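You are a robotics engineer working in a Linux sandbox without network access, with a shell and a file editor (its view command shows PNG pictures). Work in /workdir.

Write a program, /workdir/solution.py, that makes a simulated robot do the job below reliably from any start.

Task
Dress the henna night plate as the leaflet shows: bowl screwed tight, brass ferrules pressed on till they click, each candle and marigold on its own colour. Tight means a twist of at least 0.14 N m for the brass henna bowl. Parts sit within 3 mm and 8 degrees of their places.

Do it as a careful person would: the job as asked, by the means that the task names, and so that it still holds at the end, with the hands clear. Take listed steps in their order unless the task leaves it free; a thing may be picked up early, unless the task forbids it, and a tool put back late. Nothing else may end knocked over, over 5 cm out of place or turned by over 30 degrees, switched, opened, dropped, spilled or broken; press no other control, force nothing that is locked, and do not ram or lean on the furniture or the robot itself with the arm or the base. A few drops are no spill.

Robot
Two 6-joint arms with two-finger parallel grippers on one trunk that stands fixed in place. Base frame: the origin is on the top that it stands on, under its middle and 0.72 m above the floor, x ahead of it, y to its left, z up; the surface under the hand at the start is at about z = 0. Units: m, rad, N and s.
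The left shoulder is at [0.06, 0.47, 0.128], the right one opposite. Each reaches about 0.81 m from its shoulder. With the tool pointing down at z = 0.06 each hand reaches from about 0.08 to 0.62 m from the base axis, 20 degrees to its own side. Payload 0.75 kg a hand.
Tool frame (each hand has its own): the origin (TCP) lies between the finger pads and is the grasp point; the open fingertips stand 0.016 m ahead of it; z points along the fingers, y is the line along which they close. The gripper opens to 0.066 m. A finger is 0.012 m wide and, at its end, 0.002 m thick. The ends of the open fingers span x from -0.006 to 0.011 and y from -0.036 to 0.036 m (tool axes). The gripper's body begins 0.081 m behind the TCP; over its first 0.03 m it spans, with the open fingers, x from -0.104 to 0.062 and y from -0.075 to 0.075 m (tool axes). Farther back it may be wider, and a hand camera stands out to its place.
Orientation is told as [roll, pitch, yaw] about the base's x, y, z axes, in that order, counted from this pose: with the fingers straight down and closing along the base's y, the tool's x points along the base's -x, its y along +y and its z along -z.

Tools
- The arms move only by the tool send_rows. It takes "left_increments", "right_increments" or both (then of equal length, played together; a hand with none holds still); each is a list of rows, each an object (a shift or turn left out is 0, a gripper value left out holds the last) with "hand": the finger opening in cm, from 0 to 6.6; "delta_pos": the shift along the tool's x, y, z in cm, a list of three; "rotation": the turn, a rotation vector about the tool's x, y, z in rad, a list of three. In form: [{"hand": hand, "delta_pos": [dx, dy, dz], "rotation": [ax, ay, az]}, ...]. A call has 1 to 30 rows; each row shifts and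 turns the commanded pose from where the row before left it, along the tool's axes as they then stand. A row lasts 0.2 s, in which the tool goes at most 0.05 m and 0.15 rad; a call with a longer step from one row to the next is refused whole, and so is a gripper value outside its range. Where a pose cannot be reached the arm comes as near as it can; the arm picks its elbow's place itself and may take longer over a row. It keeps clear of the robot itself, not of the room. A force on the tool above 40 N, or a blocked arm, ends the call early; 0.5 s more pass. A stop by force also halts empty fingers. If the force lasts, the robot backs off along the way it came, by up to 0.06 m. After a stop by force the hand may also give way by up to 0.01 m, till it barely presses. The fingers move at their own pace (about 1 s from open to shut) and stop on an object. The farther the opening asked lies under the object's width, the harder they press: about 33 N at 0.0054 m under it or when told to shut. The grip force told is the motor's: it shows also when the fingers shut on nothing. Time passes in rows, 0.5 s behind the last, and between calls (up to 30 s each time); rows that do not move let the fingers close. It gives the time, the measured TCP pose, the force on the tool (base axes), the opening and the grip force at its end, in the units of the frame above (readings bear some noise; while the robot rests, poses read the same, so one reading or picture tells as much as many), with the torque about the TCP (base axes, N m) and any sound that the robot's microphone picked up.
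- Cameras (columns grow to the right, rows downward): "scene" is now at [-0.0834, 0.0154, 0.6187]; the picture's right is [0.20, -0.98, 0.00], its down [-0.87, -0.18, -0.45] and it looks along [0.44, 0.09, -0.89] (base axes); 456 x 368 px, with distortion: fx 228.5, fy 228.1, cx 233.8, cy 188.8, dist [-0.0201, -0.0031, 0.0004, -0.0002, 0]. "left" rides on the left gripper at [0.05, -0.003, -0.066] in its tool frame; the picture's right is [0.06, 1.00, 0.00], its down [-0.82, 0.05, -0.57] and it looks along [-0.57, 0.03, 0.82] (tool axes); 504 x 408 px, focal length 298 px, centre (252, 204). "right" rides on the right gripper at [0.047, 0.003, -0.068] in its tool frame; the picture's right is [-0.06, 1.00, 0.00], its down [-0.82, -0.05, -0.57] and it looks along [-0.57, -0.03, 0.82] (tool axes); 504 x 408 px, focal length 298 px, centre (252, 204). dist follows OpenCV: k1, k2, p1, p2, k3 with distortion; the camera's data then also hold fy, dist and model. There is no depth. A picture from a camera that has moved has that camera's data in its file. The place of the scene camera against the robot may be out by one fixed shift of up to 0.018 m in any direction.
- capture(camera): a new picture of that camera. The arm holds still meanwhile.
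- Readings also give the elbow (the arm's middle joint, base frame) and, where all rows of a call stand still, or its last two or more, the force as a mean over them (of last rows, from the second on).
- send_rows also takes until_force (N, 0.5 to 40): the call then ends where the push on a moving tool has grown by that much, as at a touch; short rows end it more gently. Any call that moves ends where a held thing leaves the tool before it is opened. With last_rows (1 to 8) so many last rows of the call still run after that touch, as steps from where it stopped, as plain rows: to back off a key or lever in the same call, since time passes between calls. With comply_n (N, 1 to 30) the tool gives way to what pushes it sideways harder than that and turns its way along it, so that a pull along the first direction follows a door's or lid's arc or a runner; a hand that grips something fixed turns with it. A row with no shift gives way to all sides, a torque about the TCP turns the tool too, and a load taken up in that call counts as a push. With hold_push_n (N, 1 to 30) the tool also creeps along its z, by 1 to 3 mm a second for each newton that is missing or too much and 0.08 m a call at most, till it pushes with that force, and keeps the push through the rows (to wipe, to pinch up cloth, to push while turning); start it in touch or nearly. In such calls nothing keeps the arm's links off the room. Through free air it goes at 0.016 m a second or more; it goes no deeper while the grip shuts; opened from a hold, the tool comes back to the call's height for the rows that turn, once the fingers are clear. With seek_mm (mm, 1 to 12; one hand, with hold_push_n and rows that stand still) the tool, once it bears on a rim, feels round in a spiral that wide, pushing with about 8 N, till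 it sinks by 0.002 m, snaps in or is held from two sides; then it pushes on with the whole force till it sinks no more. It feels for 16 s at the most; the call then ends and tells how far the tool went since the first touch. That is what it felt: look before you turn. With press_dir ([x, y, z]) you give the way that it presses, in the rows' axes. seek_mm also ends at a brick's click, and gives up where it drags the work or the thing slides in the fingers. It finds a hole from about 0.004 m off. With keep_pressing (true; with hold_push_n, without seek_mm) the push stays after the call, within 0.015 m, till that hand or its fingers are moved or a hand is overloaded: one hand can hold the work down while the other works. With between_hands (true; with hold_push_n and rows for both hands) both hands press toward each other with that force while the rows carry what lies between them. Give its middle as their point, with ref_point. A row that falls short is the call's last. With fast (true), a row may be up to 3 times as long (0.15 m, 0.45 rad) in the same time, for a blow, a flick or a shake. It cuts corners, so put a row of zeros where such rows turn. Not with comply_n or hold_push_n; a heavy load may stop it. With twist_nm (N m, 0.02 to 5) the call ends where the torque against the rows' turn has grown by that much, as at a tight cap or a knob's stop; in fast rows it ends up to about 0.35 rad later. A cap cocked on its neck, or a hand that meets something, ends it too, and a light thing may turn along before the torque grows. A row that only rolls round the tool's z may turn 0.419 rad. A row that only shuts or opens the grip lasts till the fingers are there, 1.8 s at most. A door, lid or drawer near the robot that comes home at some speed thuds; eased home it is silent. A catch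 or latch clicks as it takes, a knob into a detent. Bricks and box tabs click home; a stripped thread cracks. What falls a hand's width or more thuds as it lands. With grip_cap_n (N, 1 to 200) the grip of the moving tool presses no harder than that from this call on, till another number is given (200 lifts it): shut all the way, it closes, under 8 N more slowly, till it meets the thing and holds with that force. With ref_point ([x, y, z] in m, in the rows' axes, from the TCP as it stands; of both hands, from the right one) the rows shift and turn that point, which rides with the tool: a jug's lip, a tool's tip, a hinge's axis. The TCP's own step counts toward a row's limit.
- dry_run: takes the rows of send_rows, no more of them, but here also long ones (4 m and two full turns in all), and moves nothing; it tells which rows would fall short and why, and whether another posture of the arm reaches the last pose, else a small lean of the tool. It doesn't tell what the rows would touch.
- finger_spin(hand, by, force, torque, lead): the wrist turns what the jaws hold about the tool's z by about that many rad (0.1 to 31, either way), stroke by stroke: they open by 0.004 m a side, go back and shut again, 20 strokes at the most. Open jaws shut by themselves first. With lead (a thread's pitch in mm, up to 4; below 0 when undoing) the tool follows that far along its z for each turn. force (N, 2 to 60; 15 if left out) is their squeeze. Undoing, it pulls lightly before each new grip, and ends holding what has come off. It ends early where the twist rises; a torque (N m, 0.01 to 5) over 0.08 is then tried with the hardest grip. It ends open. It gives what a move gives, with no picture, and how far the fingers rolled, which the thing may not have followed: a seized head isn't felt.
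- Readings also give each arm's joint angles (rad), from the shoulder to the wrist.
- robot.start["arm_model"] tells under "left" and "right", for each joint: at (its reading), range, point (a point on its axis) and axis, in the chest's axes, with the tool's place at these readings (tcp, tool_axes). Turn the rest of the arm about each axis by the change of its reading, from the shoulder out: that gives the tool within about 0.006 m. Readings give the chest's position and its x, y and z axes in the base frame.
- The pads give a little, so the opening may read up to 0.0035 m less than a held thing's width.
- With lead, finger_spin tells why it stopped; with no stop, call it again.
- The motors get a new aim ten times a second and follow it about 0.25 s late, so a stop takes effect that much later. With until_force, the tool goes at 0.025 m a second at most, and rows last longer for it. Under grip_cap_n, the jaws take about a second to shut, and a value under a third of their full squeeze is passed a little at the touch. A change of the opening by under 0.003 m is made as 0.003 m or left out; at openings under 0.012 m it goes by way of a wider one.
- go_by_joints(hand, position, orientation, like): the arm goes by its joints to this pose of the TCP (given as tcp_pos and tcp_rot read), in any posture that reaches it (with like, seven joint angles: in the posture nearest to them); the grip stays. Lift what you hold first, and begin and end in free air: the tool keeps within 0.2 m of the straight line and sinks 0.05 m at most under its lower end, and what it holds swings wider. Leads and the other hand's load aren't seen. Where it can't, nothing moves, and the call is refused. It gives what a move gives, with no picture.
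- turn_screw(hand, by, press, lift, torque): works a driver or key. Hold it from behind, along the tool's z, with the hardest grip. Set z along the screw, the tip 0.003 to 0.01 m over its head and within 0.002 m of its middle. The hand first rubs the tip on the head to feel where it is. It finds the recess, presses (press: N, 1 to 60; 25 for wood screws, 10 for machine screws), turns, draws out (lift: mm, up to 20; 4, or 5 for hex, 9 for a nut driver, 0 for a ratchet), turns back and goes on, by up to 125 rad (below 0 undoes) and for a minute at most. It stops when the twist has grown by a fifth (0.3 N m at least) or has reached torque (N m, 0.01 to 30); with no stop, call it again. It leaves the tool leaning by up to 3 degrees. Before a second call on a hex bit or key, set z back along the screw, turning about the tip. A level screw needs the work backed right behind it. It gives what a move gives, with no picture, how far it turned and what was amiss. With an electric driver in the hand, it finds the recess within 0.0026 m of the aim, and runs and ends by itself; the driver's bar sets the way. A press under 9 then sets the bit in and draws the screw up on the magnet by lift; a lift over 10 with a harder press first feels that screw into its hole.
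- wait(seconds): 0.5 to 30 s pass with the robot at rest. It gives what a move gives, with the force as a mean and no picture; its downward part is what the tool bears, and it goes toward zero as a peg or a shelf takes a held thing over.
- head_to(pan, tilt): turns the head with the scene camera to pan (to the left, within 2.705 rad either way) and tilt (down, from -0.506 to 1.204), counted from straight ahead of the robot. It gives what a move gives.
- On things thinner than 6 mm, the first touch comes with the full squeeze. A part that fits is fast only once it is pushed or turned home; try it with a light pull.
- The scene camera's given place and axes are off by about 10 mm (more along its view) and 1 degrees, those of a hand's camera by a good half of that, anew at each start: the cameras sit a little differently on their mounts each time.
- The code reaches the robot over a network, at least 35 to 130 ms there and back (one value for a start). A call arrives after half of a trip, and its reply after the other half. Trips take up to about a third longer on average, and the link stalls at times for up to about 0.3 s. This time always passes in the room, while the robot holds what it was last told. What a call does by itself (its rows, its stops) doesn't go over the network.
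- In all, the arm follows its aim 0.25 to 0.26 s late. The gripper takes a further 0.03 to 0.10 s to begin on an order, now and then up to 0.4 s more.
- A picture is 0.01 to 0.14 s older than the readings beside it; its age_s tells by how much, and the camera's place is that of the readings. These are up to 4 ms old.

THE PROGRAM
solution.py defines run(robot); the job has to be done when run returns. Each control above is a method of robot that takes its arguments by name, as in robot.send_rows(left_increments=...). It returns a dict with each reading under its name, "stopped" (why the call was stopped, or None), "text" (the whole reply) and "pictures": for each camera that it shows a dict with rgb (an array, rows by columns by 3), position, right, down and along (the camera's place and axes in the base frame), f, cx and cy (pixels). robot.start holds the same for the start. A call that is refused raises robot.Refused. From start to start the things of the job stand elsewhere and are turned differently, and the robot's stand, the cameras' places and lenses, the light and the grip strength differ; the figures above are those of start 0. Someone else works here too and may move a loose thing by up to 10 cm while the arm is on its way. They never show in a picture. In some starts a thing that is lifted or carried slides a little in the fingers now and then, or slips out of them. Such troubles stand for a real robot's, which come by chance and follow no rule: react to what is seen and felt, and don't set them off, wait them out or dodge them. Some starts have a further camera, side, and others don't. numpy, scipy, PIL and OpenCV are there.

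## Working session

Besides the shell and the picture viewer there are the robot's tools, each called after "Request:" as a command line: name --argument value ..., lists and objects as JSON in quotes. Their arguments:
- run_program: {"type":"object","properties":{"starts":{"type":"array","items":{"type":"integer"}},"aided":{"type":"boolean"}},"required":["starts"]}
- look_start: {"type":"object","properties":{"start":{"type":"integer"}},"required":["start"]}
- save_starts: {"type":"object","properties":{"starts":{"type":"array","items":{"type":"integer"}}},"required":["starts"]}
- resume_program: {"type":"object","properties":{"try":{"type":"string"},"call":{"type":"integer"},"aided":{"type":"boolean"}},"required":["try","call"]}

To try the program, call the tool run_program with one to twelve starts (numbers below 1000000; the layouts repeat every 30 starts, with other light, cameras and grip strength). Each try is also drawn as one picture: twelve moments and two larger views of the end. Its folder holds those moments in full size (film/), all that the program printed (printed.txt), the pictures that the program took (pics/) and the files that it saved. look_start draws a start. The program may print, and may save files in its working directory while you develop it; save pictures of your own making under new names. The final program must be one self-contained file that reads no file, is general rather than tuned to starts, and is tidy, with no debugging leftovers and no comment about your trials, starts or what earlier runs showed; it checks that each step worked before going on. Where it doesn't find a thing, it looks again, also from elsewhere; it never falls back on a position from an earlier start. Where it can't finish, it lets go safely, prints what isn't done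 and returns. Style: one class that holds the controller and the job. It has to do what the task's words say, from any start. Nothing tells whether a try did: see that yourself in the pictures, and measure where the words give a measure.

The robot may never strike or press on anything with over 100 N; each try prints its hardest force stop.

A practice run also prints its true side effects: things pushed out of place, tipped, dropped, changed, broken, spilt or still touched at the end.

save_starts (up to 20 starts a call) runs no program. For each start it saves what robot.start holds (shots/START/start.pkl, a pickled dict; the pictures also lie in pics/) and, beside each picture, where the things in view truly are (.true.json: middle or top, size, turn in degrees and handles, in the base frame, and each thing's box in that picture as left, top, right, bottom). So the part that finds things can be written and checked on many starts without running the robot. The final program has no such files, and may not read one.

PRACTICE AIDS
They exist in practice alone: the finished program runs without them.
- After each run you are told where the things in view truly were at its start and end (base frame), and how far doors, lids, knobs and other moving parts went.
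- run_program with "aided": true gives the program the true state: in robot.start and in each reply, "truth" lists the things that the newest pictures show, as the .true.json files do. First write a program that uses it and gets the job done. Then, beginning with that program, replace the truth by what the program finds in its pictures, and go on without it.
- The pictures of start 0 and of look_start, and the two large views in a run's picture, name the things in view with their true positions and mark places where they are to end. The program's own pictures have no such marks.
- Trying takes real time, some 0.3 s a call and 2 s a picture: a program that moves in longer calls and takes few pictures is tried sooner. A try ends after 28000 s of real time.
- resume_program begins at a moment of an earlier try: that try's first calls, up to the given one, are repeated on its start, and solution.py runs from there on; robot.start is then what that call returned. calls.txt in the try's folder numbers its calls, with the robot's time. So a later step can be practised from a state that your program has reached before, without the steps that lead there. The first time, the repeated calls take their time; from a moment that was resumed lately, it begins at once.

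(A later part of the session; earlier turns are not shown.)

```bash
cd /workdir && cat dev/src/20_see.py dev/src/22_part.py
```

```text
    # ------------------------------------------------------------------ pictures

    def look(self, side):
        """A picture from a hand's camera, with the camera's true pose."""
        picture = self.robot.capture(camera=side)["pictures"][side]
        return self.make_view(side, picture, self.joints(side), self.reply[side + "_opening"])

    def make_view(self, side, picture, q, opening):
        arm = self.arm[side]
        rgb = np.asarray(picture["rgb"], np.float32)
        smooth = cv2.GaussianBlur(rgb, (0, 0), 1.0)
        if arm.white is None:
            pale = smooth[(smooth.min(2) > 0.55 * smooth.max(2)) & (smooth.max(2) > 90) & (smooth.max(2) < 245)]
            if len(pale) > 5000:
                arm.white = np.median(pale / pale.mean(1, keepdims=True), 0).astype(np.float32)
        white = np.ones(3, np.float32) if arm.white is None else arm.white
        tool = self.tool(side, q)
        view = SimpleNamespace(side=side, q=q, tool=tool, pose=tool @ arm.mount, opening=opening, rgb=rgb / white,
                               focal=picture["f"], centre=np.array([picture["cx"], picture["cy"]]))
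        view.hue, view.saturation, view.value = cv2.split(cv2.cvtColor(smooth / white, cv2.COLOR_RGB2HSV))
        view.free, view.colours, view.telling = ~self.fingers_in(view), {}, {}
        return view

    def paint(self, image, view, points, value=1):
        """Fill in the convex thing that has these corners."""
        ahead = (points - view.pose[:3, 3]) @ view.pose[:3, 2] > 0.005
        if ahead.any():
            pixels = np.clip(self.project(view, points[ahead]), -2e4, 2e4)
            cv2.fillConvexPoly(image, cv2.convexHull((16 * pixels).astype(np.int32)), value, shift=4)

    def fingers_in(self, view):
        """Mask of the fingers: the dark pixels about where the fingers have to be."""
        near = np.zeros(view.value.shape, np.uint8)
        for sign in (-1, 1):
            self.paint(near, view, carry(view.tool, (FINGER_CORNERS + [0, view.opening / 2, 0]) * [1, sign, 1]))
        dark = view.value < 1.7 * np.median(view.value[near > 0]) + 25
        return (cv2.dilate(near, np.ones((25, 25))) > 0) & dark & (view.saturation * view.value < 40)

    @staticmethod
    def project(view, points):
        """Pixels of points given in the base frame."""
        seen = (points - view.pose[:3, 3]) @ view.pose[:3, :3]
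        return seen[..., :2] / np.maximum(seen[..., 2:], 1e-3) * view.focal + view.centre

    @staticmethod
    def rays(view, pixels):
        """Directions, in the base frame, in which these pixels look."""
        flat = (np.asarray(pixels, float) - view.centre) / view.focal
        return np.concatenate([flat, np.ones_like(flat[..., :1])], -1) @ view.pose[:3, :3].T

    def on_level(self, view, pixels, height):
        """Where the rays of these pixels meet a level plane."""
        rays = self.rays(view, pixels)
        return view.pose[:3, 3] + rays * (height - view.pose[2, 3]) / np.minimum(rays[..., 2:], -1e-3)

    @staticmethod
    def sample(image, pixels):
        """The image at fractional pixels; zero outside it."""
        where = np.asarray(pixels, np.float32).reshape(-1, pixels.shape[-2], 2)
        taken = cv2.remap(image.astype(np.float32, copy=False), where, None, cv2.INTER_LINEAR)
        return taken.reshape(pixels.shape[:-1] + image.shape[2:])

    @staticmethod
    def coloured(view, colour):
        """How much each pixel has of one of the job's colours, from 0 to 1."""
        if colour not in view.colours:
            low, high, saturation, value = HUES[colour]
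            inside = (high - low) / 2 - np.abs((view.hue - (low + high) / 2 + 180) % 360 - 180)
            margin = np.minimum(np.minimum(inside / 6, (view.saturation - saturation) / 0.2), (value - view.value) / 40)
            view.colours[colour] = (np.clip(margin + 0.5, 0, 1) * view.free).astype(np.float32)
        return view.colours[colour]

    # ------------------------------------------------------------------ the plate

    def search_plate(self, view):
        """Rough pose of the plate from its yellow face and its flowers; None if it isn't in the picture."""
        cell = 0.004
        xs, ys = np.arange(-0.1, 0.65, cell), np.arange(-0.4, 0.5, cell)
        pixels = self.project(view, np.stack(np.meshgrid(xs, ys, [FACE_HEIGHT], indexing="ij"), -1)[:, :, 0])

        def share(image, radius):
            disc = cv2.getStructuringElement(cv2.MORPH_ELLIPSE, (2 * int(radius / cell) + 1,) * 2).astype(np.float32)
            return cv2.filter2D(self.sample(image, pixels), -1, disc / disc.sum())

        flowers = {colour: share(self.coloured(view, colour), 0.017) for colour in set(FLOWER_COLOURS)}
        face = 6 * share(self.coloured(view, "yellow"), 0.11)
        best = (3.0, None)
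        for yaw in np.radians(np.arange(0, 180, 3)):
            score = face.copy()
            for place, colour in zip(FLOWERS @ rz(yaw).T, FLOWER_COLOURS):
                score += np.roll(flowers[colour], -np.round(place[:2] / cell).astype(int), (0, 1))
            i, k = np.unravel_index(score.argmax(), score.shape)
            if score[i, k] > best[0]:
                best = (score[i, k], frame([xs[i], ys[k], FACE_HEIGHT], rz(yaw)))
        return best[1]

    def find_dots(self, view, plate):
        """For each ring, the painted dots that show, as points in the plane of `plate`."""
        cell, half = 0.0005, 260
        steps = np.arange(-half, half + 1) * cell
        pixels = self.project(view, carry(plate, np.stack(np.meshgrid(steps, steps, [0.0], indexing="ij"), -1)[:, :, 0]))
        flat, free = self.sample(view.rgb, pixels), self.sample(view.free, pixels)
        found = []
        for _, radius, channel, sign in DOT_RINGS:
            size = int((radius + 0.0015) / cell)
            near = np.hypot(*np.mgrid[-size:size + 1, -size:size + 1]) * cell
            match = cv2.matchTemplate(flat[..., channel], (sign * np.tanh((radius - near) / 0.0007)).astype(np.float32),
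                                      cv2.TM_CCOEFF_NORMED)
            peak = (match > 0.8) & (match >= cv2.dilate(match, np.ones((7, 7)))) & (free[size:-size, size:-size] > 0.5)
            i, k = np.nonzero(peak[1:-1, 1:-1])
            i, k = i + 1, k + 1
            fine = [(a - b) / (2 * (a + b - 2 * match[i, k]) - 1e-9)
                    for a, b in ((match[i - 1, k], match[i + 1, k]), (match[i, k - 1], match[i, k + 1]))]
            found.append(np.stack([i + fine[0] + size - half, k + fine[1] + size - half, 0 * i], -1) * cell)
        return found

    def fit_plate(self, view, guess, loose=False):
        """The plate's pose as this picture shows it, from its dots; None if too few agree with the guess.

        Unless `loose`, the plate is taken to lie nearly level and at its height.
        """
        def pair(found, change, reach):
            model, seen = [], []
            for (ring, *_), dots in zip(DOT_RINGS, found):
                if len(dots):
                    gaps = np.linalg.norm(carry(change, ring)[:, None] - dots, axis=2)
                    model.append(ring[gaps.min(1) < reach])
                    seen.append(dots[gaps.argmin(1)[gaps.min(1) < reach]])
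            return np.concatenate(model + [np.zeros((0, 3))]), np.concatenate(seen + [np.zeros((0, 3))])

        plate = guess
        spread = [0.02, 0.02, 0.02, 0.08, 0.08, 0.1] if loose else [0.01, 0.01, 0.001, 0.004, 0.004, 0.05]
        found = self.find_dots(view, guess)
        steps, first = np.arange(-0.012, 0.0121, 0.002), 2 if len(found[0]) + len(found[1]) >= 10 else 3
        change = max((frame([x, y, 0.0]) for x in steps for y in steps),
                     key=lambda c: len(pair(found[:first], c, 0.003)[0]) - 100 * np.linalg.norm(c[:3, 3]))
        for reach, rings in ((0.0035, first), (0.004, 3), (0.002, 3), (0.0008, 3)):
            model, seen = pair(found[:rings], change, reach)
            if len(model) < 6:
                return None
            pixels = self.project(view, carry(plate, seen))
            step = fit(lambda x: (self.project(view, carry(nudged(guess, x), model)) - pixels).ravel() / 0.4, spread, 6, 4.0)
            plate, change = nudged(guess, step), np.eye(4)
            if reach > 0.001:
                found = self.find_dots(view, plate)
        misses = np.linalg.norm(self.project(view, carry(plate, model)) - pixels, axis=1)
        sizes = view.focal / np.linalg.norm(carry(plate, model) - view.pose[:3, 3], axis=1)
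        view.dots = int((misses < np.maximum(0.7, 0.0005 * sizes)).sum())
        return plate if view.dots >= max(8, 0.75 * len(model)) and self.flowers_agree(view, plate) else None

    def flowers_agree(self, view, plate):
        """Whether the flowers fit this pose better than one that is turned by a dot of the outer ring."""
        disc = np.r_[0.012 * RING, 0.017 * RING]
        scores = [sum(self.sample(self.coloured(view, colour), self.project(view, carry(plate, (at + disc) @ rz(yaw).T))).sum()
                      for at, colour in zip(FLOWERS, FLOWER_COLOURS)) for yaw in np.radians([0, -7.5, 7.5])]
        return scores[0] > max(10, *scores[1:])

    def see_plate(self, view, loose=False):
        """The plate's pose in this picture, looked for afresh if it isn't where it was; None if not seen."""
        plate = None if self.plate is None else self.fit_plate(view, self.levelled(self.plate), loose)
        if plate is None or view.dots < 12:
            guess = self.search_plate(view)
            if guess is not None and self.plate is not None and guess[:3, 0] @ self.plate[:3, 0] < 0:
                guess = guess @ frame([0, 0, 0], rz(np.pi))
            if guess is not None and (plate is None or np.linalg.norm(guess[:3, 3] - plate[:3, 3]) > 0.008):
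                known, dots = plate, getattr(view, "dots", 0)
                plate = self.fit_plate(view, guess, loose)
                if plate is None or (known is not None and view.dots <= dots):
                    plate, view.dots = known, dots
        return plate

    @staticmethod
    def levelled(plate):
        return frame([plate[0, 3], plate[1, 3], FACE_HEIGHT], rz(np.arctan2(plate[1, 0], plate[0, 0])))

    def calibrate(self, sightings):
        """Fit joint offsets, camera mounts and arm bases to (side, readings, plate in the camera's frame).

        Returns each sighting's miss in metres.
        """
        spread = np.r_[[0.007] * 3, [0.012] * 3, 0.02, 0.01, 0.01, 0.04, 0.04, 0.04, [0.001] * 3, 0.003, 0.003]
        guess = self.plate

        def residuals(x):
            self.plate = nudged(guess, np.r_[x[:3], 0, 0, x[3]])
            for side, y in zip(SIDES, x[4:].reshape(2, -1)):
                arm = self.arm[side]
                arm.mount, arm.offset = nudged(arm.told_mount, y[:6]), y[6:12]
                arm.base = frame(SHOULDER[side] + y[12:15], turn([y[15], y[16], 0])) @ frame(-SHOULDER[side])
            errors = [inverse(self.plate) @ self.tool(side, q) @ self.arm[side].mount @ seen for side, q, seen in sightings]
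            return np.ravel([np.r_[e[:3, 3] / 0.0003, turn_of(e[:3, :3]) / 0.0015] for e in errors])

        misses = residuals(fit(residuals, np.r_[0.03, 0.03, 1e-5, 0.1, spread, spread], 4))
        return 0.0003 * np.linalg.norm(misses.reshape(-1, 6)[:, :3], axis=1)

    # ------------------------------------------------------------------ a part in a picture

    def bare(self, kind, pose):
        """The part's profile without what is sunk into a block, a socket or a ferrule."""
        profile, foot = SHAPES[kind].profile, pose[:3, 3]
        sunk = 0.0
        if kind in MOUTH_HEIGHT and pose[2, 2] > 0.97:
            if np.linalg.norm(carry(self.plate, FLOWERS)[:, :2] - foot[:2], axis=1).min() < 0.005:
                sunk = FACE_HEIGHT + MOUTH_HEIGHT[kind] - foot[2]
            elif kind == "candle" and self.on_block(foot):
                sunk = BLOCK_HEIGHT - foot[2]
        return np.maximum(profile, [0, np.clip(sunk, 0, profile[2, 1] - 1e-4)])

    def on_block(self, at):
        return any(np.abs(at - block)[:2].max() < BLOCK_SIZE / 2 for block in self.blocks)

    def draw(self, view, kind, pose):
        """An image that holds, where the part would show, the number of its piece plus one."""
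        profile = self.bare(kind, pose)
        rings = self.project(view, carry(pose, profile[:, None, :1] * RING + profile[:, None, 1:] * UP))
        rings = (16 * np.clip(rings, -2000, 2000)).astype(np.int32)
        eye = (view.pose[:3, 3] - pose[:3, 3]) @ pose[:3, 2]
        image = np.zeros(view.value.shape, np.uint8)
        for i in np.argsort(-np.abs((profile[1:, 1] + profile[:-1, 1]) / 2 - eye), kind="stable"):
            cv2.fillConvexPoly(image, cv2.convexHull(rings[i:i + 2].reshape(-1, 2)), int(i) + 1, shift=4)
        return image

    def match(self, view, part, pose):
        """The telling area in which the part would show, and how much of it has the right colours (both in pixels)."""
        image = self.draw(view, part.kind, pose)
        x, y, width, height = cv2.boundingRect(image)
        box = np.s_[y:y + height, x:x + width]
        pieces, area, right = image[box], 0, 0.0
        colours = np.array([None] + self.colours_of(part))
        for colour in set(colours[1:]):
            shown = (colours == colour)[pieces] & self.telling(view, colour)[box]
            area, right = area + shown.sum(), right + self.coloured(view, colour)[box][shown].sum()
        return area, right

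    @staticmethod
    def colours_of(part):
        form = SHAPES[part.kind]
        return [form.painted.get(i, part.colour) for i in range(len(form.profile) - 1)]

    def outline(self, view, kind, pose):
        """Points of the part's outline in its own frame, and their outward normals in the picture."""
        profile = self.bare(kind, pose)
        eye = carry(inverse(pose), view.pose[:3, 3])
        (radii, heights), (widen, rise) = profile[:-1].T, np.diff(profile, axis=0).T
        ring = circle(64)
        facing = rise[:, None] * (ring @ eye - radii[:, None]) - (widen * (eye[2] - heights))[:, None]
        i, k = np.nonzero(facing[:-1] * facing[1:] < 0)
        points, tangents = [ring[k] * radii[i + 1, None] + UP * heights[i + 1, None]], [np.cross(UP, ring[k])]
        for i in np.flatnonzero(rise > 0):
            cosine = (radii[i] + widen[i] / rise[i] * (eye[2] - heights[i])) / (np.hypot(*eye[:2]) + 1e-9)
            count = int(np.hypot(widen[i], rise[i]) / 0.0013) + 1
            for sign in (-1, 1) if abs(cosine) < 1 else ():
                out = rz(np.arctan2(eye[1], eye[0]) + sign * np.arccos(cosine))[:, 0]
                along = widen[i] * out + rise[i] * UP
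                points.append(radii[i] * out + heights[i] * UP + (np.arange(count)[:, None] + 0.5) / count * along)
                tangents.append(np.tile(unit(along), (count, 1)))
        points, tangents = np.concatenate(points), np.concatenate(tangents)
        pixels = self.project(view, carry(pose, points))
        normals = (self.project(view, carry(pose, points + 1e-5 * tangents)) - pixels)[:, ::-1] * [1, -1]
        normals /= np.linalg.norm(normals, axis=1, keepdims=True) + 1e-12
        inside = self.sample(self.draw(view, kind, pose) > 0, pixels + np.array([-2, 2])[:, None, None] * normals) > 0.5
        keep = inside[0] != inside[1]
        return points[keep], (normals * np.where(inside[0], 1, -1)[:, None])[keep]

    def edges(self, view, pose, points, normals, inside, reach):
        """Search along the normals for where the image `inside` falls off.

        Returns the points that are in sight, their normals, the pixels found and how clear each edge is.
        """
        if not len(points):
            return points, normals, normals, np.zeros(0)
        steps = np.arange(-reach - 3, reach + 3.1, 0.5)
        lines = self.project(view, carry(pose, points))[:, None] + steps[:, None] * normals[:, None]
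        rgb, window = self.sample(view.rgb, lines), np.lib.stride_tricks.sliding_window_view
        drop = window(self.sample(inside, lines), 13, axis=1) @ np.r_[[0.2] * 5, 0, 0, 0, [-0.2] * 5]
        slope = np.linalg.norm(rgb[:, 2:] - rgb[:, :-2], axis=2)[:, 4:-4]
        strength = np.sqrt(slope[:, 1:-1]) * (0.25 + np.clip(drop, -0.24, 1)) * np.exp(-0.5 * (steps[6:-6] / reach) ** 2)
        peaks = (slope[:, 1:-1] >= slope[:, 2:]) & (slope[:, 1:-1] > slope[:, :-2])
        i, k = np.arange(len(points)), (strength * peaks).argmax(1)
        a, b, c = (slope[i, k + d] for d in range(3))
        found = lines[i, k + 6] + 0.25 * np.clip((c - a) / (2 * b - a - c + 1e-6), -1, 1)[:, None] * normals
        clear = np.minimum(b / 15, 1) * np.clip(0.3 + 0.9 * drop[i, k], 0, 1) * peaks[i, k]
        seen = window(self.sample(view.free, lines), 13, axis=1)[i, k].min(1) > 0.9
        return points[seen], normals[seen], found[seen], clear[seen]

    def part_edges(self, view, part, pose, reach):
        """The edges of a part. From above, the bowl's wall mirrors the table, but the inside of its rim is clear."""
        top, found = carry(pose, SHAPES[part.kind].length * UP), []
        steep = unit(view.pose[:3, 3] - top) @ pose[:3, 2] if part.kind == "bowl" else 0.0
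        if steep > 0.2:
            pixels = self.project(view, carry(pose, BOWL_RIM))
            normals = (np.roll(pixels, 1, 0) - np.roll(pixels, -1, 0))[:, ::-1] * [1, -1]
            normals /= np.linalg.norm(normals, axis=1, keepdims=True) + 1e-12
            found.append(self.edges(view, pose, BOWL_RIM, normals, -1.5 * np.log(view.value + 5), reach))
        if steep < 0.75:
            inside = sum(self.coloured(view, colour) for colour in set(self.colours_of(part)) - {"henna"})
            found.append(self.edges(view, pose, *self.outline(view, part.kind, pose), inside, reach))
        return [np.concatenate(columns) for columns in zip(*found)]

    def fit_part(self, views, part, pose, prior, reaches=(8, 4, 2, 1.5)):
        """Move the part's outline onto its edges in the pictures.

        `prior` gives, for a pose, what else is known as misses in standard deviations. Returns the pose and the
        share of the visible outline that lies on an edge.
        """
        for reach in reaches:
            found = [(view, *self.part_edges(view, part, pose, reach)) for view in views]

            def misses(x):
                moved = nudged(pose, np.r_[x, 0])
                return np.concatenate([((self.project(view, carry(moved, points)) - pixels) * normals).sum(1)
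                                       for view, points, normals, pixels, _ in found])

            weights = np.concatenate([item[4] for item in found])
            step = np.zeros(5)
            for _ in range(2):
                trust = np.sqrt(weights / (1 + (misses(step) / (0.35 * reach)) ** 2)) / 1.5
                step = fit(lambda x: np.r_[trust * misses(x), prior(nudged(pose, np.r_[x, 0]))], [0.01] * 3 + [0.3] * 2, 2)
            on_edge = ((np.abs(misses(step)) < 1.2) * weights).sum() / (len(weights) + 10)
            pose = nudged(pose, np.r_[step, 0])
        return pose, on_edge

    @staticmethod
    def lowest(kind, pose):
        """Height of the part's lowest point."""
        radii, heights = SHAPES[kind].profile.T
        return pose[2, 3] + (heights * pose[2, 2] - radii * np.hypot(*pose[:2, 2])).min()

    @staticmethod
    def middle(kind, pose):
        return pose[:3, 3] + SHAPES[kind].heart * pose[:3, 2]

    def resting(self, kind, at, tilt=0.0, heading=0.0):
        """The pose of a part that rests over the point `at`, its top tilted towards the heading."""
        pose = frame(at, rz(heading) @ ry(tilt))
        pose[:3, 3] -= SHAPES[kind].heart * pose[:3, 2]
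        return shifted(pose, (at[2] - self.lowest(kind, pose)) * UP)
```

```bash
cd /workdir && cat dev/src/24_find.py dev/src/30_room.py dev/src/40_ready.py
```

```text
    # ------------------------------------------------------------------ finding things

    def telling(self, view, colour):
        """Mask of the pixels in which this colour would betray a part: not the fingers, the leaflet or like paint."""
        if colour not in view.telling:
            known = np.zeros(view.value.shape, np.uint8)
            if self.leaflet is not None and colour != "henna":
                corners = [[0, y, z] for y in np.linspace(-0.5, 0.5, 8) for z in np.linspace(0.04, 1, 6)]
                self.paint(known, view, carry(self.leaflet, np.array(corners) * (0, *LEAFLET_SIZE)))
            for place, painted in zip(FLOWERS, FLOWER_COLOURS):
                if painted in ALIKE[colour]:
                    self.paint(known, view, carry(self.plate, place + 0.022 * RING))
                if painted in ("pink", "orange") and colour in ("brass", "orange"):
                    self.paint(known, view, carry(self.plate, place + np.r_[0.009 * RING, 0.009 * RING + 0.018 * UP]))
            for a, b in zip(RING, np.roll(RING, 1, 0)) if colour in ("brass", "orange") else ():
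                self.paint(known, view, carry(self.plate, np.array([r * p + z * UP for p in (a, b) for r, z in RIM])))
            view.telling[colour] = view.free & (known == 0)
        return view.telling[colour]

    def mosaic(self, views, points, layers):
        """Sums over the pictures, at these points, of the images that `layers` gives for each."""
        total = 0
        for view in views:
            near = np.linalg.norm(points - view.pose[:3, 3], axis=-1) < 0.56
            total = total + self.sample(np.dstack(layers(view)), self.project(view, points)) * near[..., None]
        return np.moveaxis(total, -1, 0)

    def find_leaflet(self, views):
        """The leaflet's pose, from the printed plates on its white sheet."""
        rings = np.array([[[0, y + s * a * p[0], z + s * b * p[1]] for y, z, a, b in PRINTS for p in circle(8, 0.4)]
                          for s in (0.72, 1.22)])
        best, steps = np.array([0.5, 0.08, 0.0]), np.array([0.008, 0.008, 0.05])
        for counts in ((13, 32, 3), (3, 3, 3)):
            xs, ys, yaws = (b + s * np.arange(-n, n + 1) for b, s, n in zip(best, steps, counts))
            places = np.array([[x, y, 0] for x in xs for y in ys])
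            scores = []
            for yaw in yaws:
                points = places[:, None] + (rings @ (rz(yaw) @ ry(LEAFLET_LEAN)).T)[:, None]
                colour, seen = self.mosaic(views, points, lambda v: [np.minimum(v.saturation, 0.55) * v.free, v.free])
                mean = colour / (seen + 1e-3)
                scores.append(((mean[0] - mean[1]) * np.minimum(seen.min(0), 2)).mean(1))
            i, k = np.unravel_index(np.argmax(scores), np.shape(scores))
            best, steps = np.r_[places[k, :2], yaws[i]], steps / 3
        return frame([*best[:2], 0], rz(best[2]) @ ry(LEAFLET_LEAN)) if np.max(scores) > 0.2 else None

    def find_blocks(self, views):
        """The middles of the two wooden blocks, from their edges against the paler table."""
        colour, seen = self.mosaic(views, TABLE + BLOCK_HEIGHT * UP, lambda v: [np.minimum(v.saturation, 0.5) * v.free, v.free])
        mean, half = colour / (seen + 1e-3), round(BLOCK_SIZE / CELL / 2)
        sides = []
        for axis, size in ((0, (2 * half - 3, 3)), (1, (3, 2 * half - 3))):
            strip = cv2.blur(mean, size)
            sides += [np.roll(strip, s * (half - 2), axis) - np.roll(strip, s * (half + 4), axis) for s in (-1, 1)]
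        score = np.sort(np.clip(sides, -0.1, 0.25), 0)[:3].mean(0) + 0.2 * np.mean(sides, 0)
        score[(np.linalg.norm(TABLE - self.plate[:3, 3], axis=2) < PLATE_RADIUS + 0.04) | (TABLE[..., 0] > 0.5)
              | (cv2.erode(seen, np.ones((2 * half, 2 * half))) < 0.5)] = 0
        blocks = []
        while len(blocks) < 2 and score.max() > 0.08:
            blocks.append(TABLE.reshape(-1, 3)[score.argmax()])
            score[np.abs(TABLE - blocks[-1]).max(2) < BLOCK_SIZE] = 0
        return blocks

    def spots(self, views, part, near=None, within=0.0):
        """Points of the table over which the pictures agree on a patch of the part's colours, likeliest first."""
        form, colours = SHAPES[part.kind], set(self.colours_of(part))

        def layers(view):
            telling = self.telling(view, part.colour)
            return [sum(self.coloured(view, colour) for colour in these) * telling
                    for these in (colours, colours - {"stem"})] + [telling]

        size = 2 * round(0.75 * form.radius / CELL) + 1
        disc = cv2.getStructuringElement(cv2.MORPH_ELLIPSE, (size, size)).astype(np.float32)
        found = []
        for height in (form.heart, form.radius) if part.kind == "candle" else (form.heart,):
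            every, own, seen = (cv2.filter2D(x, -1, disc / disc.sum()) for x in self.mosaic(views, TABLE + height * UP, layers))
            share = cv2.GaussianBlur(np.minimum(every, 4 * own) / (seen + 0.3), (0, 0), 1.0)
            peak = (share > 0.3) & (share >= cv2.dilate(share, np.ones((7, 7))))
            if near is not None:
                peak &= np.linalg.norm((TABLE - near)[..., :2], axis=2) < within
            found += zip(share[peak], TABLE[peak])
        return [at for _, at in sorted(found, key=lambda item: -item[0])]

    def floor(self, kind, at):
        """Height of what a part rests on at this point."""
        if np.linalg.norm(at[:2] - self.plate[:2, 3]) < PLATE_RADIUS - 0.01:
            return FACE_HEIGHT
        return BLOCK_HEIGHT if kind != "candle" and self.on_block(at) else 0.0

    def recognise(self, views, part, at):
        """The pose near `at` in which the part fits the pictures best, and how well it does (0 to 1)."""
        form = SHAPES[part.kind]
        at = np.r_[at[:2], self.floor(part.kind, at)]
        standing = self.resting(part.kind, at)

        def worth(view):
            ahead = (at - view.pose[:3, 3]) @ view.pose[:3, 2] > 0.05
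            return self.match(view, part, standing)[0] if ahead else 0

        views = [view for area, view in sorted(zip(map(worth, views), views), key=lambda item: -item[0]) if area > 60]
        views = [view for view in views if view.side == views[0].side][:3]
        if not views:
            return standing, 0.0

        def gain(pose):
            return sum(2 * right - area for area, right in (self.match(view, part, pose) for view in views))

        fits = []
        for tilt in form.rests:
            lying = 0.1 < tilt < 3.1
            guesses = [self.resting(part.kind, at, tilt, heading) for heading in np.arange(12 if lying else 1) * np.pi / 6]

            def prior(pose):
                leaning = np.arccos(np.clip(pose[2, 2], -1, 1)) - tilt if lying else pose[:2, 2]
                loose = lying and part.kind == "marigold"
                return np.r_[(self.lowest(part.kind, pose) - at[2]) / 0.002, leaning / (0.1 if loose else 0.015)]

            for guess in sorted(guesses, key=gain)[-3 if part.kind == "ferrule" else -1:]:
                pose, on_edge = self.fit_part(views, part, guess, prior, (12, 6, 3, 1.5))
                area, right = np.sum([self.match(view, part, pose) for view in views], 0)
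                fits.append((2 * right - area + (on_edge + (0 if tilt else 0.05)) * area, pose, on_edge * right / (area + 1)))
        _, pose, quality = max(fits, key=lambda item: item[0])
        return pose, quality

    def openness(self, view, pose):
        """Evidence that a ferrule's wide mouth is at its top (above 0) rather than at its foot (below 0)."""
        length = SHAPES["ferrule"].length
        top = (view.pose[:3, 3] - pose[:3, 3]) @ pose[:3, 2] > length / 2
        end, sign = pose[:3, 3] + top * length * pose[:3, 2], 1 if top else -1
        offset = view.pose[:3, 3] - end
        across = 0.018 * view.focal * sign * (offset @ pose[:3, 2]) / (offset @ offset)
        pixels = self.project(view, end + np.array([0.0015, 0.0062, 0.012])[:, None, None] * (RING @ pose[:3, :3].T))
        if across < 9 or self.sample(view.free, pixels).mean() < 0.9:
            return 0.0
        middle, between, rim = np.log(np.median(self.sample(view.value, pixels), axis=1) + 5)
        return sign * np.clip((rim - between) - (between - middle), -0.6, 0.6) * min(across / 20, 1)

    # ------------------------------------------------------------------ keeping clear

    def body(self, side, q, opening=OPEN, load=None):
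        """Balls (x, y, z, radius) that fill the arm and what it holds."""
        arm = self.arm[side]
        tool, elbow, wrist, _ = self.chain(side, q + arm.offset)
        fingers = [FINGER * [1, s, 1, 1] + [0, s * opening / 2, 0, 0] for s in (-1, 1)]
        balls = np.concatenate(fingers + [GRIPPER] + ([] if load is None else [load]))
        forearm = [np.r_[wrist + s * (elbow - wrist), 0.04] for s in np.linspace(0, 1, 7)]
        crank = np.r_[SHOULDER[side] + rz(HANDED[side] * q[0]) @ ry(q[1]) @ (UPPER_ARM * UP), 0.04]
        balls = np.concatenate([np.c_[carry(tool, balls[:, :3]), balls[:, 3]], forearm, [crank]])
        return np.c_[carry(arm.base, balls[:, :3]), balls[:, 3]]

    @staticmethod
    def part_balls(kind, pose):
        """Balls that fill a part."""
        balls = np.array(PART_BALLS[kind]) / 1000
        return np.c_[carry(pose, balls[:, :3]), balls[:, 3]]

    def room(self, side, without=None, alone=False):
        """What this arm has to keep clear of: rings (x, y, radius, half width, top), boxes and balls."""
        rings, boxes = list(FIXED_RINGS), list(FIXED_BOXES) + list(self.boxes.values())
        if self.plate is not None:
            rings.append((*self.plate[:2, 3], PLATE_RADIUS - 0.005, 0.006, RIM_HEIGHT))
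            rings += [(*place[:2], 0, 0.007, RIM_HEIGHT) for place in carry(self.plate, FLOWERS[::2])]
        other = OTHER[side]
        balls = [MAST] + ([] if alone else [self.body(other, self.joints(other))])
        balls += [self.part_balls(part.kind, part.pose) for part in self.parts
                  if part.pose is not None and part is not without and part is not self.arm[side].held]
        return SimpleNamespace(rings=np.array(rings), boxes=[(inverse(pose), half) for pose, half in boxes],
                               balls=np.concatenate(balls))

    @staticmethod
    def gaps(room, balls):
        """Each ball's distance from the nearest thing in the room, the table left aside."""
        def outside(overs):
            return np.linalg.norm(np.maximum(overs, 0), axis=-1) + np.minimum(overs.max(-1), 0)

        points, rings = balls[:, None, :3], room.rings
        across = np.abs(np.linalg.norm(points[..., :2] - rings[:, :2], axis=2) - rings[:, 2]) - rings[:, 3]
        gap = outside(np.stack([across, points[..., 2] - rings[:, 4]], -1)).min(1)
        gap = np.minimum(gap, (np.linalg.norm(points - room.balls[:, :3], axis=2) - room.balls[:, 3]).min(1))
        for into, half in room.boxes:
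            gap = np.minimum(gap, outside(np.abs(carry(into, balls[:, :3])) - half))
        return gap - balls[:, 3]

    def clearances(self, room, side, q, opening=OPEN, load=None):
        """The arm's distance from the things in the room, and from the table."""
        balls = self.body(side, q, opening, load)
        return np.array([self.gaps(room, balls).min(), (balls[:, 2] - balls[:, 3]).min()])

    def route(self, side, goal, opening, load=None):
        """Corners, in joint space, of a free way from here to the goal. The margins taper towards its ends."""
        room, start = self.room(side), self.joints(side)
        ends = [self.clearances(room, side, q, opening, load) - 0.003 for q in (start, goal)]
        tips = [self.tool(side, q)[:3, 3] for q in (start, goal)]

        def free(a, b):
            steps = int(np.abs((b - a) * [0.6, 0.6, 0.5, 0.25, 0.25, 0.12]).sum() / 0.02) + 2
            for s in sorted(np.linspace(0, 1, steps + 1)[1:], key=lambda s: abs(s - 0.5)):
                q = a + s * (b - a)
                tip = self.tool(side, q)[:3, 3]
                need = np.min([[0.02, 0.055]] + [end + [0.15, 0.3] * np.linalg.norm(tip - at, keepdims=True)
                                                 for end, at in zip(ends, tips)], 0)
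                if np.any(self.clearances(room, side, q, opening, load) < need):
                    return False
            return True

        def raised(q, height):
            pose = self.tool(side, q)
            inward = unit((SHOULDER[side] - pose[:3, 3]) * [1, 1, 0])
            tries = (self.solve(side, shifted(pose, height * UP + pull * inward)) for pull in (0, 0.02, 0.05, 0.1, -0.05))
            return next((x for x in tries if x is not None), q)

        if free(start, goal):
            return [start, goal]
        for height in (0.025, 0.05, 0.1, 0.16):
            a, b = (raised(q, max(height + max(t[2] for t in tips) - tip[2], 0)) for q, tip in zip((start, goal), tips))
            if not (free(start, a) and free(b, goal)):
                continue
            if free(a, b):
                return [start, a, b, goal]
            for x, y in ((0.28, 0.3), (0.28, 0.15), (0.33, 0.0)):
                via = self.solve(side, frame([x, -HANDED[side] * y, 0.1 + height], tool_axes(HANDED[side] * 0.7)))
                for roll in () if via is None else (a[5], b[5], (a[5] + b[5]) / 2):
                    via[5] = roll
                    if free(a, via) and free(via, b):
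                        return [start, a, via, b, goal]
        raise NoWay("no free way for the arm")

    def travel(self, side, goal):
        """Take the arm round everything to the joint angles `goal`."""
        held = self.arm[side].held
        load = None if held is None else self.part_balls(held.kind, held.in_hand)
        corners = self.route(side, goal, self.reply[side + "_opening"], load)
        pace = 0.04 if held is None else 0.022
        self.follow(side, [q for a, b in zip(corners, corners[1:]) for q in self.swing_path(side, a, b, pace)])

    def park(self, side):
        rest = self.solve(side, frame([0.28, -HANDED[side] * 0.42, 0.24], tool_axes(0.0)))
        if np.abs(self.joints(side) - rest).max() > 0.1:
            self.travel(side, rest)

    def aim(self, side, target, axes, distance, sight=(-0.33, 0.0, 0.94)):
        """The tool's pose that shows the target, from that far off, below the fingers in the picture."""
        return frame(target - axes @ (distance * np.array(sight) + self.arm[side].mount[:3, 3]), axes)

    def viewpoints(self, side, target, distance):
        """Free postures that show the target from that far off; steep views and short ways come first."""
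        room, now, found = self.room(side), self.joints(side), []
        bearing = np.arctan2(*(target - SHOULDER[side])[1::-1])
        for yaw in bearing + np.linspace(-2.4, 2.4, 9):
            for lean in (-0.3, 0.0, 0.25, 0.5):
                q = self.solve(side, self.aim(side, target, tool_axes(yaw, lean), distance))
                if q is not None and q[2] > 0.6 and self.clearances(room, side, q).min() > 0.015:
                    found.append((abs(lean + 0.1) + 0.15 * np.abs(q - now).sum(), q))
        return [q for _, q in sorted(found, key=lambda item: item[0])]

    # ------------------------------------------------------------------ getting ready

    def first_sight(self):
        """Find the plate before the arms are calibrated."""
        for side, x, y in (("left", 0.29, 0.06), ("right", 0.29, 0.04), ("left", 0.2, 0.16), ("right", 0.36, -0.04)):
            self.park(OTHER[side])
            self.travel(side, self.viewpoints(side, np.array([x, y, 0.0]), 0.36)[0])
            plate = self.see_plate(self.look(side), loose=True)
            if plate is not None:
                self.plate = self.levelled(plate)
                return
        raise Trouble("the plate is nowhere to be seen")

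    def sight_plate(self, side, count=9):
        """Look at the plate in well spread postures; returns the sightings that `calibrate` takes."""
        self.park(OTHER[side])
        room, postures = self.room(side), []
        for yaw in HANDED[side] * 0.9 + np.linspace(-2.2, 2.2, 7):
            for tilt in np.r_[0.45 * circle(8), [[0, 0, 0]]]:
                for distance in (0.22, 0.34):
                    axes = turn(tilt) @ tool_axes(yaw, -0.1)
                    q = self.solve(side, self.aim(side, self.plate[:3, 3], axes, distance))
                    if q is not None and q[2] > 0.6 and self.clearances(room, side, q).min() > 0.03:
                        postures.append(q)
        scaled = np.array(postures) * [2, 2, 2, 1.5, 1.5, 0.5]
        chosen = [int(np.argmax(scaled[:, 2]))]
        while len(chosen) < count:
            chosen.append(int(np.linalg.norm(scaled[:, None] - scaled[chosen], axis=2).min(1).argmax()))
        sightings = []
        for q in sorted((postures[i] for i in chosen), key=lambda q: q[5]):
            self.travel(side, q)
            view = self.look(side)
            plate = self.see_plate(view, loose=True)
            if plate is not None and view.dots >= 30:
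                sightings.append((side, view.q, inverse(view.pose) @ plate))
        return sightings

    def get_ready(self):
        """Find the plate and calibrate both arms on it."""
        for side in SIDES:
            self.jump(side, self.solve(side, frame([0.28, -HANDED[side] * 0.42, 0.24], tool_axes(0.0))))
        for _ in range(3):
            self.first_sight()
            sightings = self.sight_plate("left") + self.sight_plate("right")
            if min(sum(s[0] == side for s in sightings) for side in SIDES) >= 6 and self.calibrate(sightings).max() < 0.0015:
                return
        raise Trouble("the arms could not be calibrated on the plate")
```

```bash
cd /workdir && cat dev/src/44_survey.py dev/src/46_locate.py dev/src/50_plan.py
```

```text
    # ------------------------------------------------------------------ surveying the table

    def in_sight(self, side, q, points):
        """Which points the camera shows from near by, steeply and clear of the open fingers."""
        camera = self.tool(side, q) @ self.arm[side].mount
        offset = points - camera[:3, 3]
        seen, distance = offset @ camera[:3, :3], np.linalg.norm(offset, axis=1)
        u, v = (seen[:, :2] / np.maximum(seen[:, 2:], 1e-3)).T
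        return ((np.abs(u) < 0.75) & (np.abs(v) < 0.6) & ((v < -0.3) | (np.abs(u) < 0.28))
                & (distance < 0.48) & (-offset[:, 2] > 0.65 * distance))

    def sweep(self, side, points, distance, most):
        """Pictures that show as many as may be of these points twice."""
        self.park(OTHER[side])
        self.open(side, OPEN)
        room, postures = self.room(side), []
        for target in self.random.choice(points, 500):
            axes = tool_axes(self.random.uniform(-np.pi, np.pi), self.random.uniform(-0.45, 0.35))
            q = self.solve(side, self.aim(side, target, axes, distance))
            if q is not None and q[2] > 0.6 and self.clearances(room, side, q).min() > 0.025:
                postures.append(q)
        shows = np.array([self.in_sight(side, q, points) for q in postures]).reshape(-1, len(points))
        eyes = np.array([carry(self.tool(side, q), self.arm[side].mount[:3, 3]) for q in postures])
        need, chosen = np.full(len(points), 2), []
        while len(chosen) < most and len(postures) and (shows @ need**2).max() > 0.02 * len(points):
            best = (shows @ need**2).argmax()
            chosen.append(postures[best])
            need = np.maximum(need - shows[best], 0)
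            shows[np.linalg.norm(eyes - eyes[best], axis=1) < 0.2 * distance] = False
        return self.visit(side, sorted(chosen, key=lambda q: q[5]))

    def visit(self, side, postures):
        """A picture in each of these postures that the arm can get to."""
        views = []
        for q in postures:
            try:
                self.travel(side, q)
            except NoWay:
                continue
            views.append(self.look(side))
        return views

    def sweep_table(self):
        """Pictures of the whole work place, each arm taking its own half."""
        points = TABLE[10:-20:8, 22:-18:8].reshape(-1, 3)
        for base in [np.zeros(3), *SHOULDER.values()]:
            points = points[np.linalg.norm((points - base)[:, :2], axis=1) > (0.12 if base.any() else 0.06)]
        return [view for side in SIDES
                for view in self.sweep(side, points[HANDED[side] * (points[:, 1] - 0.05) < 0.02], 0.35, 8)]

    def assign(self, views, parts, near=None, within=0.0):
        """Give each of these like parts the pose of one that the pictures show and that isn't accounted for."""
        kind, found = parts[0].kind, []
        others = [self.middle(p.kind, p.pose) for p in self.parts if p.pose is not None and not any(p is x for x in parts)]
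        spots = [at for at in self.spots(views, parts[0], near, within)
                 if all(np.linalg.norm((at - other)[:2]) > 0.012 for other in others)]
        for pose, quality in sorted((self.recognise(views, parts[0], at) for at in spots[:len(parts) + 6]), key=lambda f: -f[1]):
            middle = self.middle(kind, pose)
            if quality > SURE[kind] and all(np.linalg.norm(middle - other) > 0.016 for other in others):
                found.append(pose)
                others.append(middle)
        for part, pose in zip(parts, found + [None] * len(parts)):
            part.pose = pose

    def survey(self):
        """Find the leaflet, the blocks and the parts; what doesn't show is looked for again from elsewhere."""
        self.parts = [SimpleNamespace(kind=kind, colour=colour, pose=None, in_hand=None, place=None, misses=0)
                      for kind, colour, count in PARTS for _ in range(count)]
        views = []
        for _ in range(3):
            views += self.sweep_table()
            self.leaflet, self.blocks = self.find_leaflet(views), self.find_blocks(views)
            for kind, colour, _ in PARTS:
                self.assign(views, [p for p in self.parts if (p.kind, p.colour) == (kind, colour)])
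            if self.leaflet is not None and len(self.blocks) == 2 and all(p.pose is not None for p in self.parts):
                break
        if self.leaflet is not None:
            width, height = LEAFLET_SIZE
            self.boxes["leaflet"] = (self.leaflet @ frame([0.1, 0, height / 2]), np.array([0.1, width / 2, height / 2]) + 0.004)
        del self.boxes["table"]
        for i, block in enumerate(self.blocks):
            self.boxes[i] = (frame(block), np.array([BLOCK_SIZE / 2 + 0.003, BLOCK_SIZE / 2 + 0.003, BLOCK_HEIGHT]))

    # ------------------------------------------------------------------ finding one part again

    @staticmethod
    def nearer(at):
        return min(SIDES, key=lambda side: np.linalg.norm(at - SHOULDER[side]))

    def close_views(self, side, part):
        """Slanting pictures of a part from near by and from two sides; those of a ferrule look into its ends."""
        self.park(OTHER[side])
        self.open(side, OPEN)
        middle, views = self.middle(part.kind, part.pose), []
        postures = self.viewpoints(side, middle, 0.17) + self.viewpoints(side, middle, 0.23)
        eyes = np.array([carry(self.tool(side, q), self.arm[side].mount[:3, 3]) for q in postures]).reshape(-1, 3)
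        distances = np.linalg.norm(eyes - middle, axis=1)
        ways = (eyes - middle) / distances[:, None]
        worth = 0.8 * np.minimum(np.hypot(*ways.T[:2]), 0.55) - 3 * distances
        if part.kind == "ferrule":
            worth += np.abs(ways @ part.pose[:3, 2])
        while len(views) < 2 and np.isfinite(worth).any():
            best = np.argmax(worth - 0.07 * np.abs(np.array(postures) - self.joints(side)).sum(1))
            seen = self.visit(side, [postures[best]])
            worth[np.linalg.norm(ways - ways[best], axis=1) < (0.5 if seen else 0.01)] = -np.inf
            views += seen
        return views

    def inspect(self, part):
        """Measure a loose part from near by; False if it isn't there."""
        at = self.middle(part.kind, part.pose)
        views = self.close_views(self.nearer(at), part)
        pose, quality = self.recognise(views, part, at)
        self.say("inspect", part.kind, part.colour, at, "->", self.middle(part.kind, pose), pose[:3, 2], "q %.2f" % quality, self.true(part.kind, at))
        if quality < SURE[part.kind]:
            self.assign(views, [part], at, 0.12)
            return False
        part.pose = pose
        if part.kind == "ferrule":
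            evidence = [self.openness(view, pose) for view in views]
            self.say("openness", np.round(evidence, 2))
            if sum(evidence) < 0:
                part.pose = pose @ frame(SHAPES["ferrule"].length * UP, DOWN)
        return True

    def locate(self, part):
        """Make sure of a loose part's pose. One that has gone is looked for round about, then all over the table."""
        last = None if part.pose is None else self.middle(part.kind, part.pose)
        for attempt in range(5):
            if part.pose is None and last is not None and attempt < 2:
                points = TABLE[::5, ::5].reshape(-1, 3)
                views = self.sweep(self.nearer(last), points[np.linalg.norm((points - last)[:, :2], axis=1) < 0.14], 0.28, 4)
                self.assign(views, [part], last, 0.2)
            if part.pose is None:
                self.assign(self.sweep_table(), [part])
            if part.pose is not None and self.inspect(part):
                return
        raise Trouble(f"the {part.colour} {part.kind} is nowhere to be seen")

    # ------------------------------------------------------------------ choosing grips

    @staticmethod
    def grasp(kind, pose, spin, angle):
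        """The tool's pose for a grip on the part, `spin` round its axis and leaning by `angle` degrees against it."""
        axis = pose[:3, 2]
        upright = abs(axis[2]) > 0.995
        own = (np.eye(3) if axis[2] > 0 else DOWN) if upright else rz(np.arctan2(axis[1], axis[0])) @ ry(np.arccos(axis[2]))
        axes = own @ tool_axes(spin, np.radians(angle))
        return frame(pose[:3, 3] + SHAPES[kind].grip * axis - axes @ PINCH[kind], axes)

    def backed_off(self, side, tool, way, distance):
        """Joint angles with the tool moved that far along `way`, or as far as the arm's reach allows."""
        inward = unit((SHOULDER[side] - tool[:3, 3]) * [1, 1, 0])
        tries = (self.solve(side, shifted(tool, share * distance * way + pull * inward))
                 for share, pull in ((1, 0), (0.8, 0), (0.7, 0.004)))
        return next((q for q in tries if q is not None and q[2] > 0.47), None)

    def grasp_cost(self, room, side, kind, tool):
        """How awkward a grip is; None if the hand can't get there and away again."""
        lean, cant = np.arccos(-tool[2, 2]), abs(tool[2, 1])
        q = self.solve(side, tool) if lean < 0.96 and cant < 0.4 else None
        if q is None or abs(q[5]) > 2.8:
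            return None
        back, above = self.backed_off(side, tool, -tool[:3, 2], 0.045), self.backed_off(side, tool, UP, 0.04)
        if back is None or above is None or max(np.abs(x - q).max() for x in (back, above)) > 0.6:
            return None
        gap, height = self.clearances(room, side, q, SPAN[kind])
        if gap < 0.001 or height < 0.001:
            return None
        gap = min(gap, *(self.clearances(room, side, x, SPAN[kind])[0] for x in (back, above)))
        if gap < 0.001:
            return None
        return (0.25 * lean**2 + 2 * cant + 0.6 * max(1 - gap / 0.015, 0) ** 2 + 1.5 * max(0.85 - q[2], 0)
                + max(0.55 - q[4], 0) + 0.01 * q[5] ** 2 + 0.03 * q[3] ** 2)

    def blindness(self, side, q):
        """How badly the camera would show the plate's dots below the fingers, from 0 to 1."""
        seen = carry(inverse(self.tool(side, q) @ self.arm[side].mount) @ self.plate, DOTS)
        u, v = (seen[:, :2] / np.maximum(seen[:, 2:], 1e-3)).T
        return max(1 - ((np.abs(u) < 0.8) & (v > -0.64) & (v < -0.1)).sum() / 32, 0)

    def fitting_cost(self, room, side, kind, tool):
        """Like `grasp_cost`, for fitting a part: that takes a bent arm and the plate in sight."""
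        cost = self.grasp_cost(room, side, kind, tool)
        q = None if cost is None else self.solve(side, shifted(tool, (ENTRY[kind] - BOTTOM[kind] + 0.005) * UP))
        if q is None or self.blindness(side, q) > 0.7:
            return None
        return cost + 2.5 * self.blindness(side, q) ** 2 + 3 * max(1.0 - q[2], 0)

    def holds(self, rooms, kind, pose, fitting=False):
        """For each (side, angle) that can take or fit the part at this pose, the least cost and its spin."""
        angles, cost_of = (FITTING[kind], self.fitting_cost) if fitting else (ANGLES, self.grasp_cost)
        found = {}
        lying = abs(pose[2, 2]) < 0.995
        spins = np.add.outer([0, np.pi], [0, -0.18, 0.18, -0.36, 0.36]).ravel() if lying else np.arange(24) * np.pi / 12
        for side, room in rooms.items():
            for angle in angles if np.linalg.norm((pose[:3, 3] - SHOULDER[side])[:2]) < 0.78 else ():
                for spin in spins:
                    best = found.get((side, angle), (np.inf,))[0]
                    if lying and 2 * abs(np.sin(spin)) >= best:
                        continue
                    cost = cost_of(room, side, kind, self.grasp(kind, pose, spin, angle))
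                    if cost is not None and cost < best:
                        found[side, angle] = (cost, spin)
        return found

    def free_spots(self, room, near, count=5):
        """Open places on the table for putting a part down, the handiest for both arms first."""
        points = TABLE[45:150:4, 45:230:4].reshape(-1, 3)
        gaps = self.gaps(room, np.c_[points + 0.012 * UP, np.zeros(len(points))])
        reach = np.array([np.linalg.norm((points - shoulder)[:, :2], axis=1) for shoulder in SHOULDER.values()])
        score = (np.minimum(gaps, 0.07) - 0.2 * np.maximum(reach.max(0) - 0.58, 0) - 0.4 * np.maximum(reach.min(0) - 0.48, 0)
                 - 0.03 * np.linalg.norm(points - near, axis=1) - np.maximum(0.15 - np.linalg.norm(points, axis=1), 0))
        score[(gaps < 0.035) | (np.linalg.norm(points - self.plate[:3, 3], axis=1) < PLATE_RADIUS)] = -np.inf
        spots = []
        while len(spots) < count and score.max() > -np.inf:
            spots.append(points[score.argmax()])
            score[np.linalg.norm(points - spots[-1], axis=1) < 0.09] = -np.inf
        return spots

    def plan(self, part, places):
        """The first move of the cheapest way to get a part to one of the places, by way of the table if need be.

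        Returns the side, the angle and the spin of the grip, and either the place or a stop on the table.
        """
        kind = part.kind
        rooms = {side: self.room(side, part, alone=True) for side in SIDES}
        start = self.holds(rooms, kind, part.pose)
        onward = {}
        for place in places:
            for hold, (cost, _) in self.holds(rooms, kind, self.seat(place, BOTTOM[kind] + 0.003), True).items():
                if cost + FITTING[kind][hold[1]] < onward.get(hold, (np.inf,))[0]:
                    onward[hold] = (cost + FITTING[kind][hold[1]], place, None)

        def best():
            return min(((start[hold][0] + onward[hold][0], hold) for hold in start if hold in onward), default=(np.inf, None))

        spots, stops = self.free_spots(rooms["left"], part.pose[:3, 3]), []
        for tilt, headings, good in ((0, 1, 1.5), (LYING[kind], 8, 3.0)):
            if best()[0] < good:
                break
            poses = [self.resting(kind, at, np.radians(tilt), h * np.pi / 4) for at in spots for h in range(headings)]
            risk = 2.0 if kind == "marigold" and not tilt else 1.0
            stops += [(pose, risk, self.holds(rooms, kind, pose)) for pose in poses]
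            for pose, risk, there in stops * 3:
                rest = min((there[hold][0] + onward[hold][0] for hold in there if hold in onward), default=np.inf)
                for hold, (cost, _) in there.items():
                    if cost + risk + rest < onward.get(hold, (np.inf,))[0]:
                        onward[hold] = (cost + risk + rest, None, pose)
        cost, hold = best()
        if hold is None:
            raise Trouble(f"no grip gets the {kind} to its place")
        return SimpleNamespace(side=hold[0], angle=hold[1], spin=start[hold][1], place=onward[hold][1], stop=onward[hold][2], cost=cost)
```

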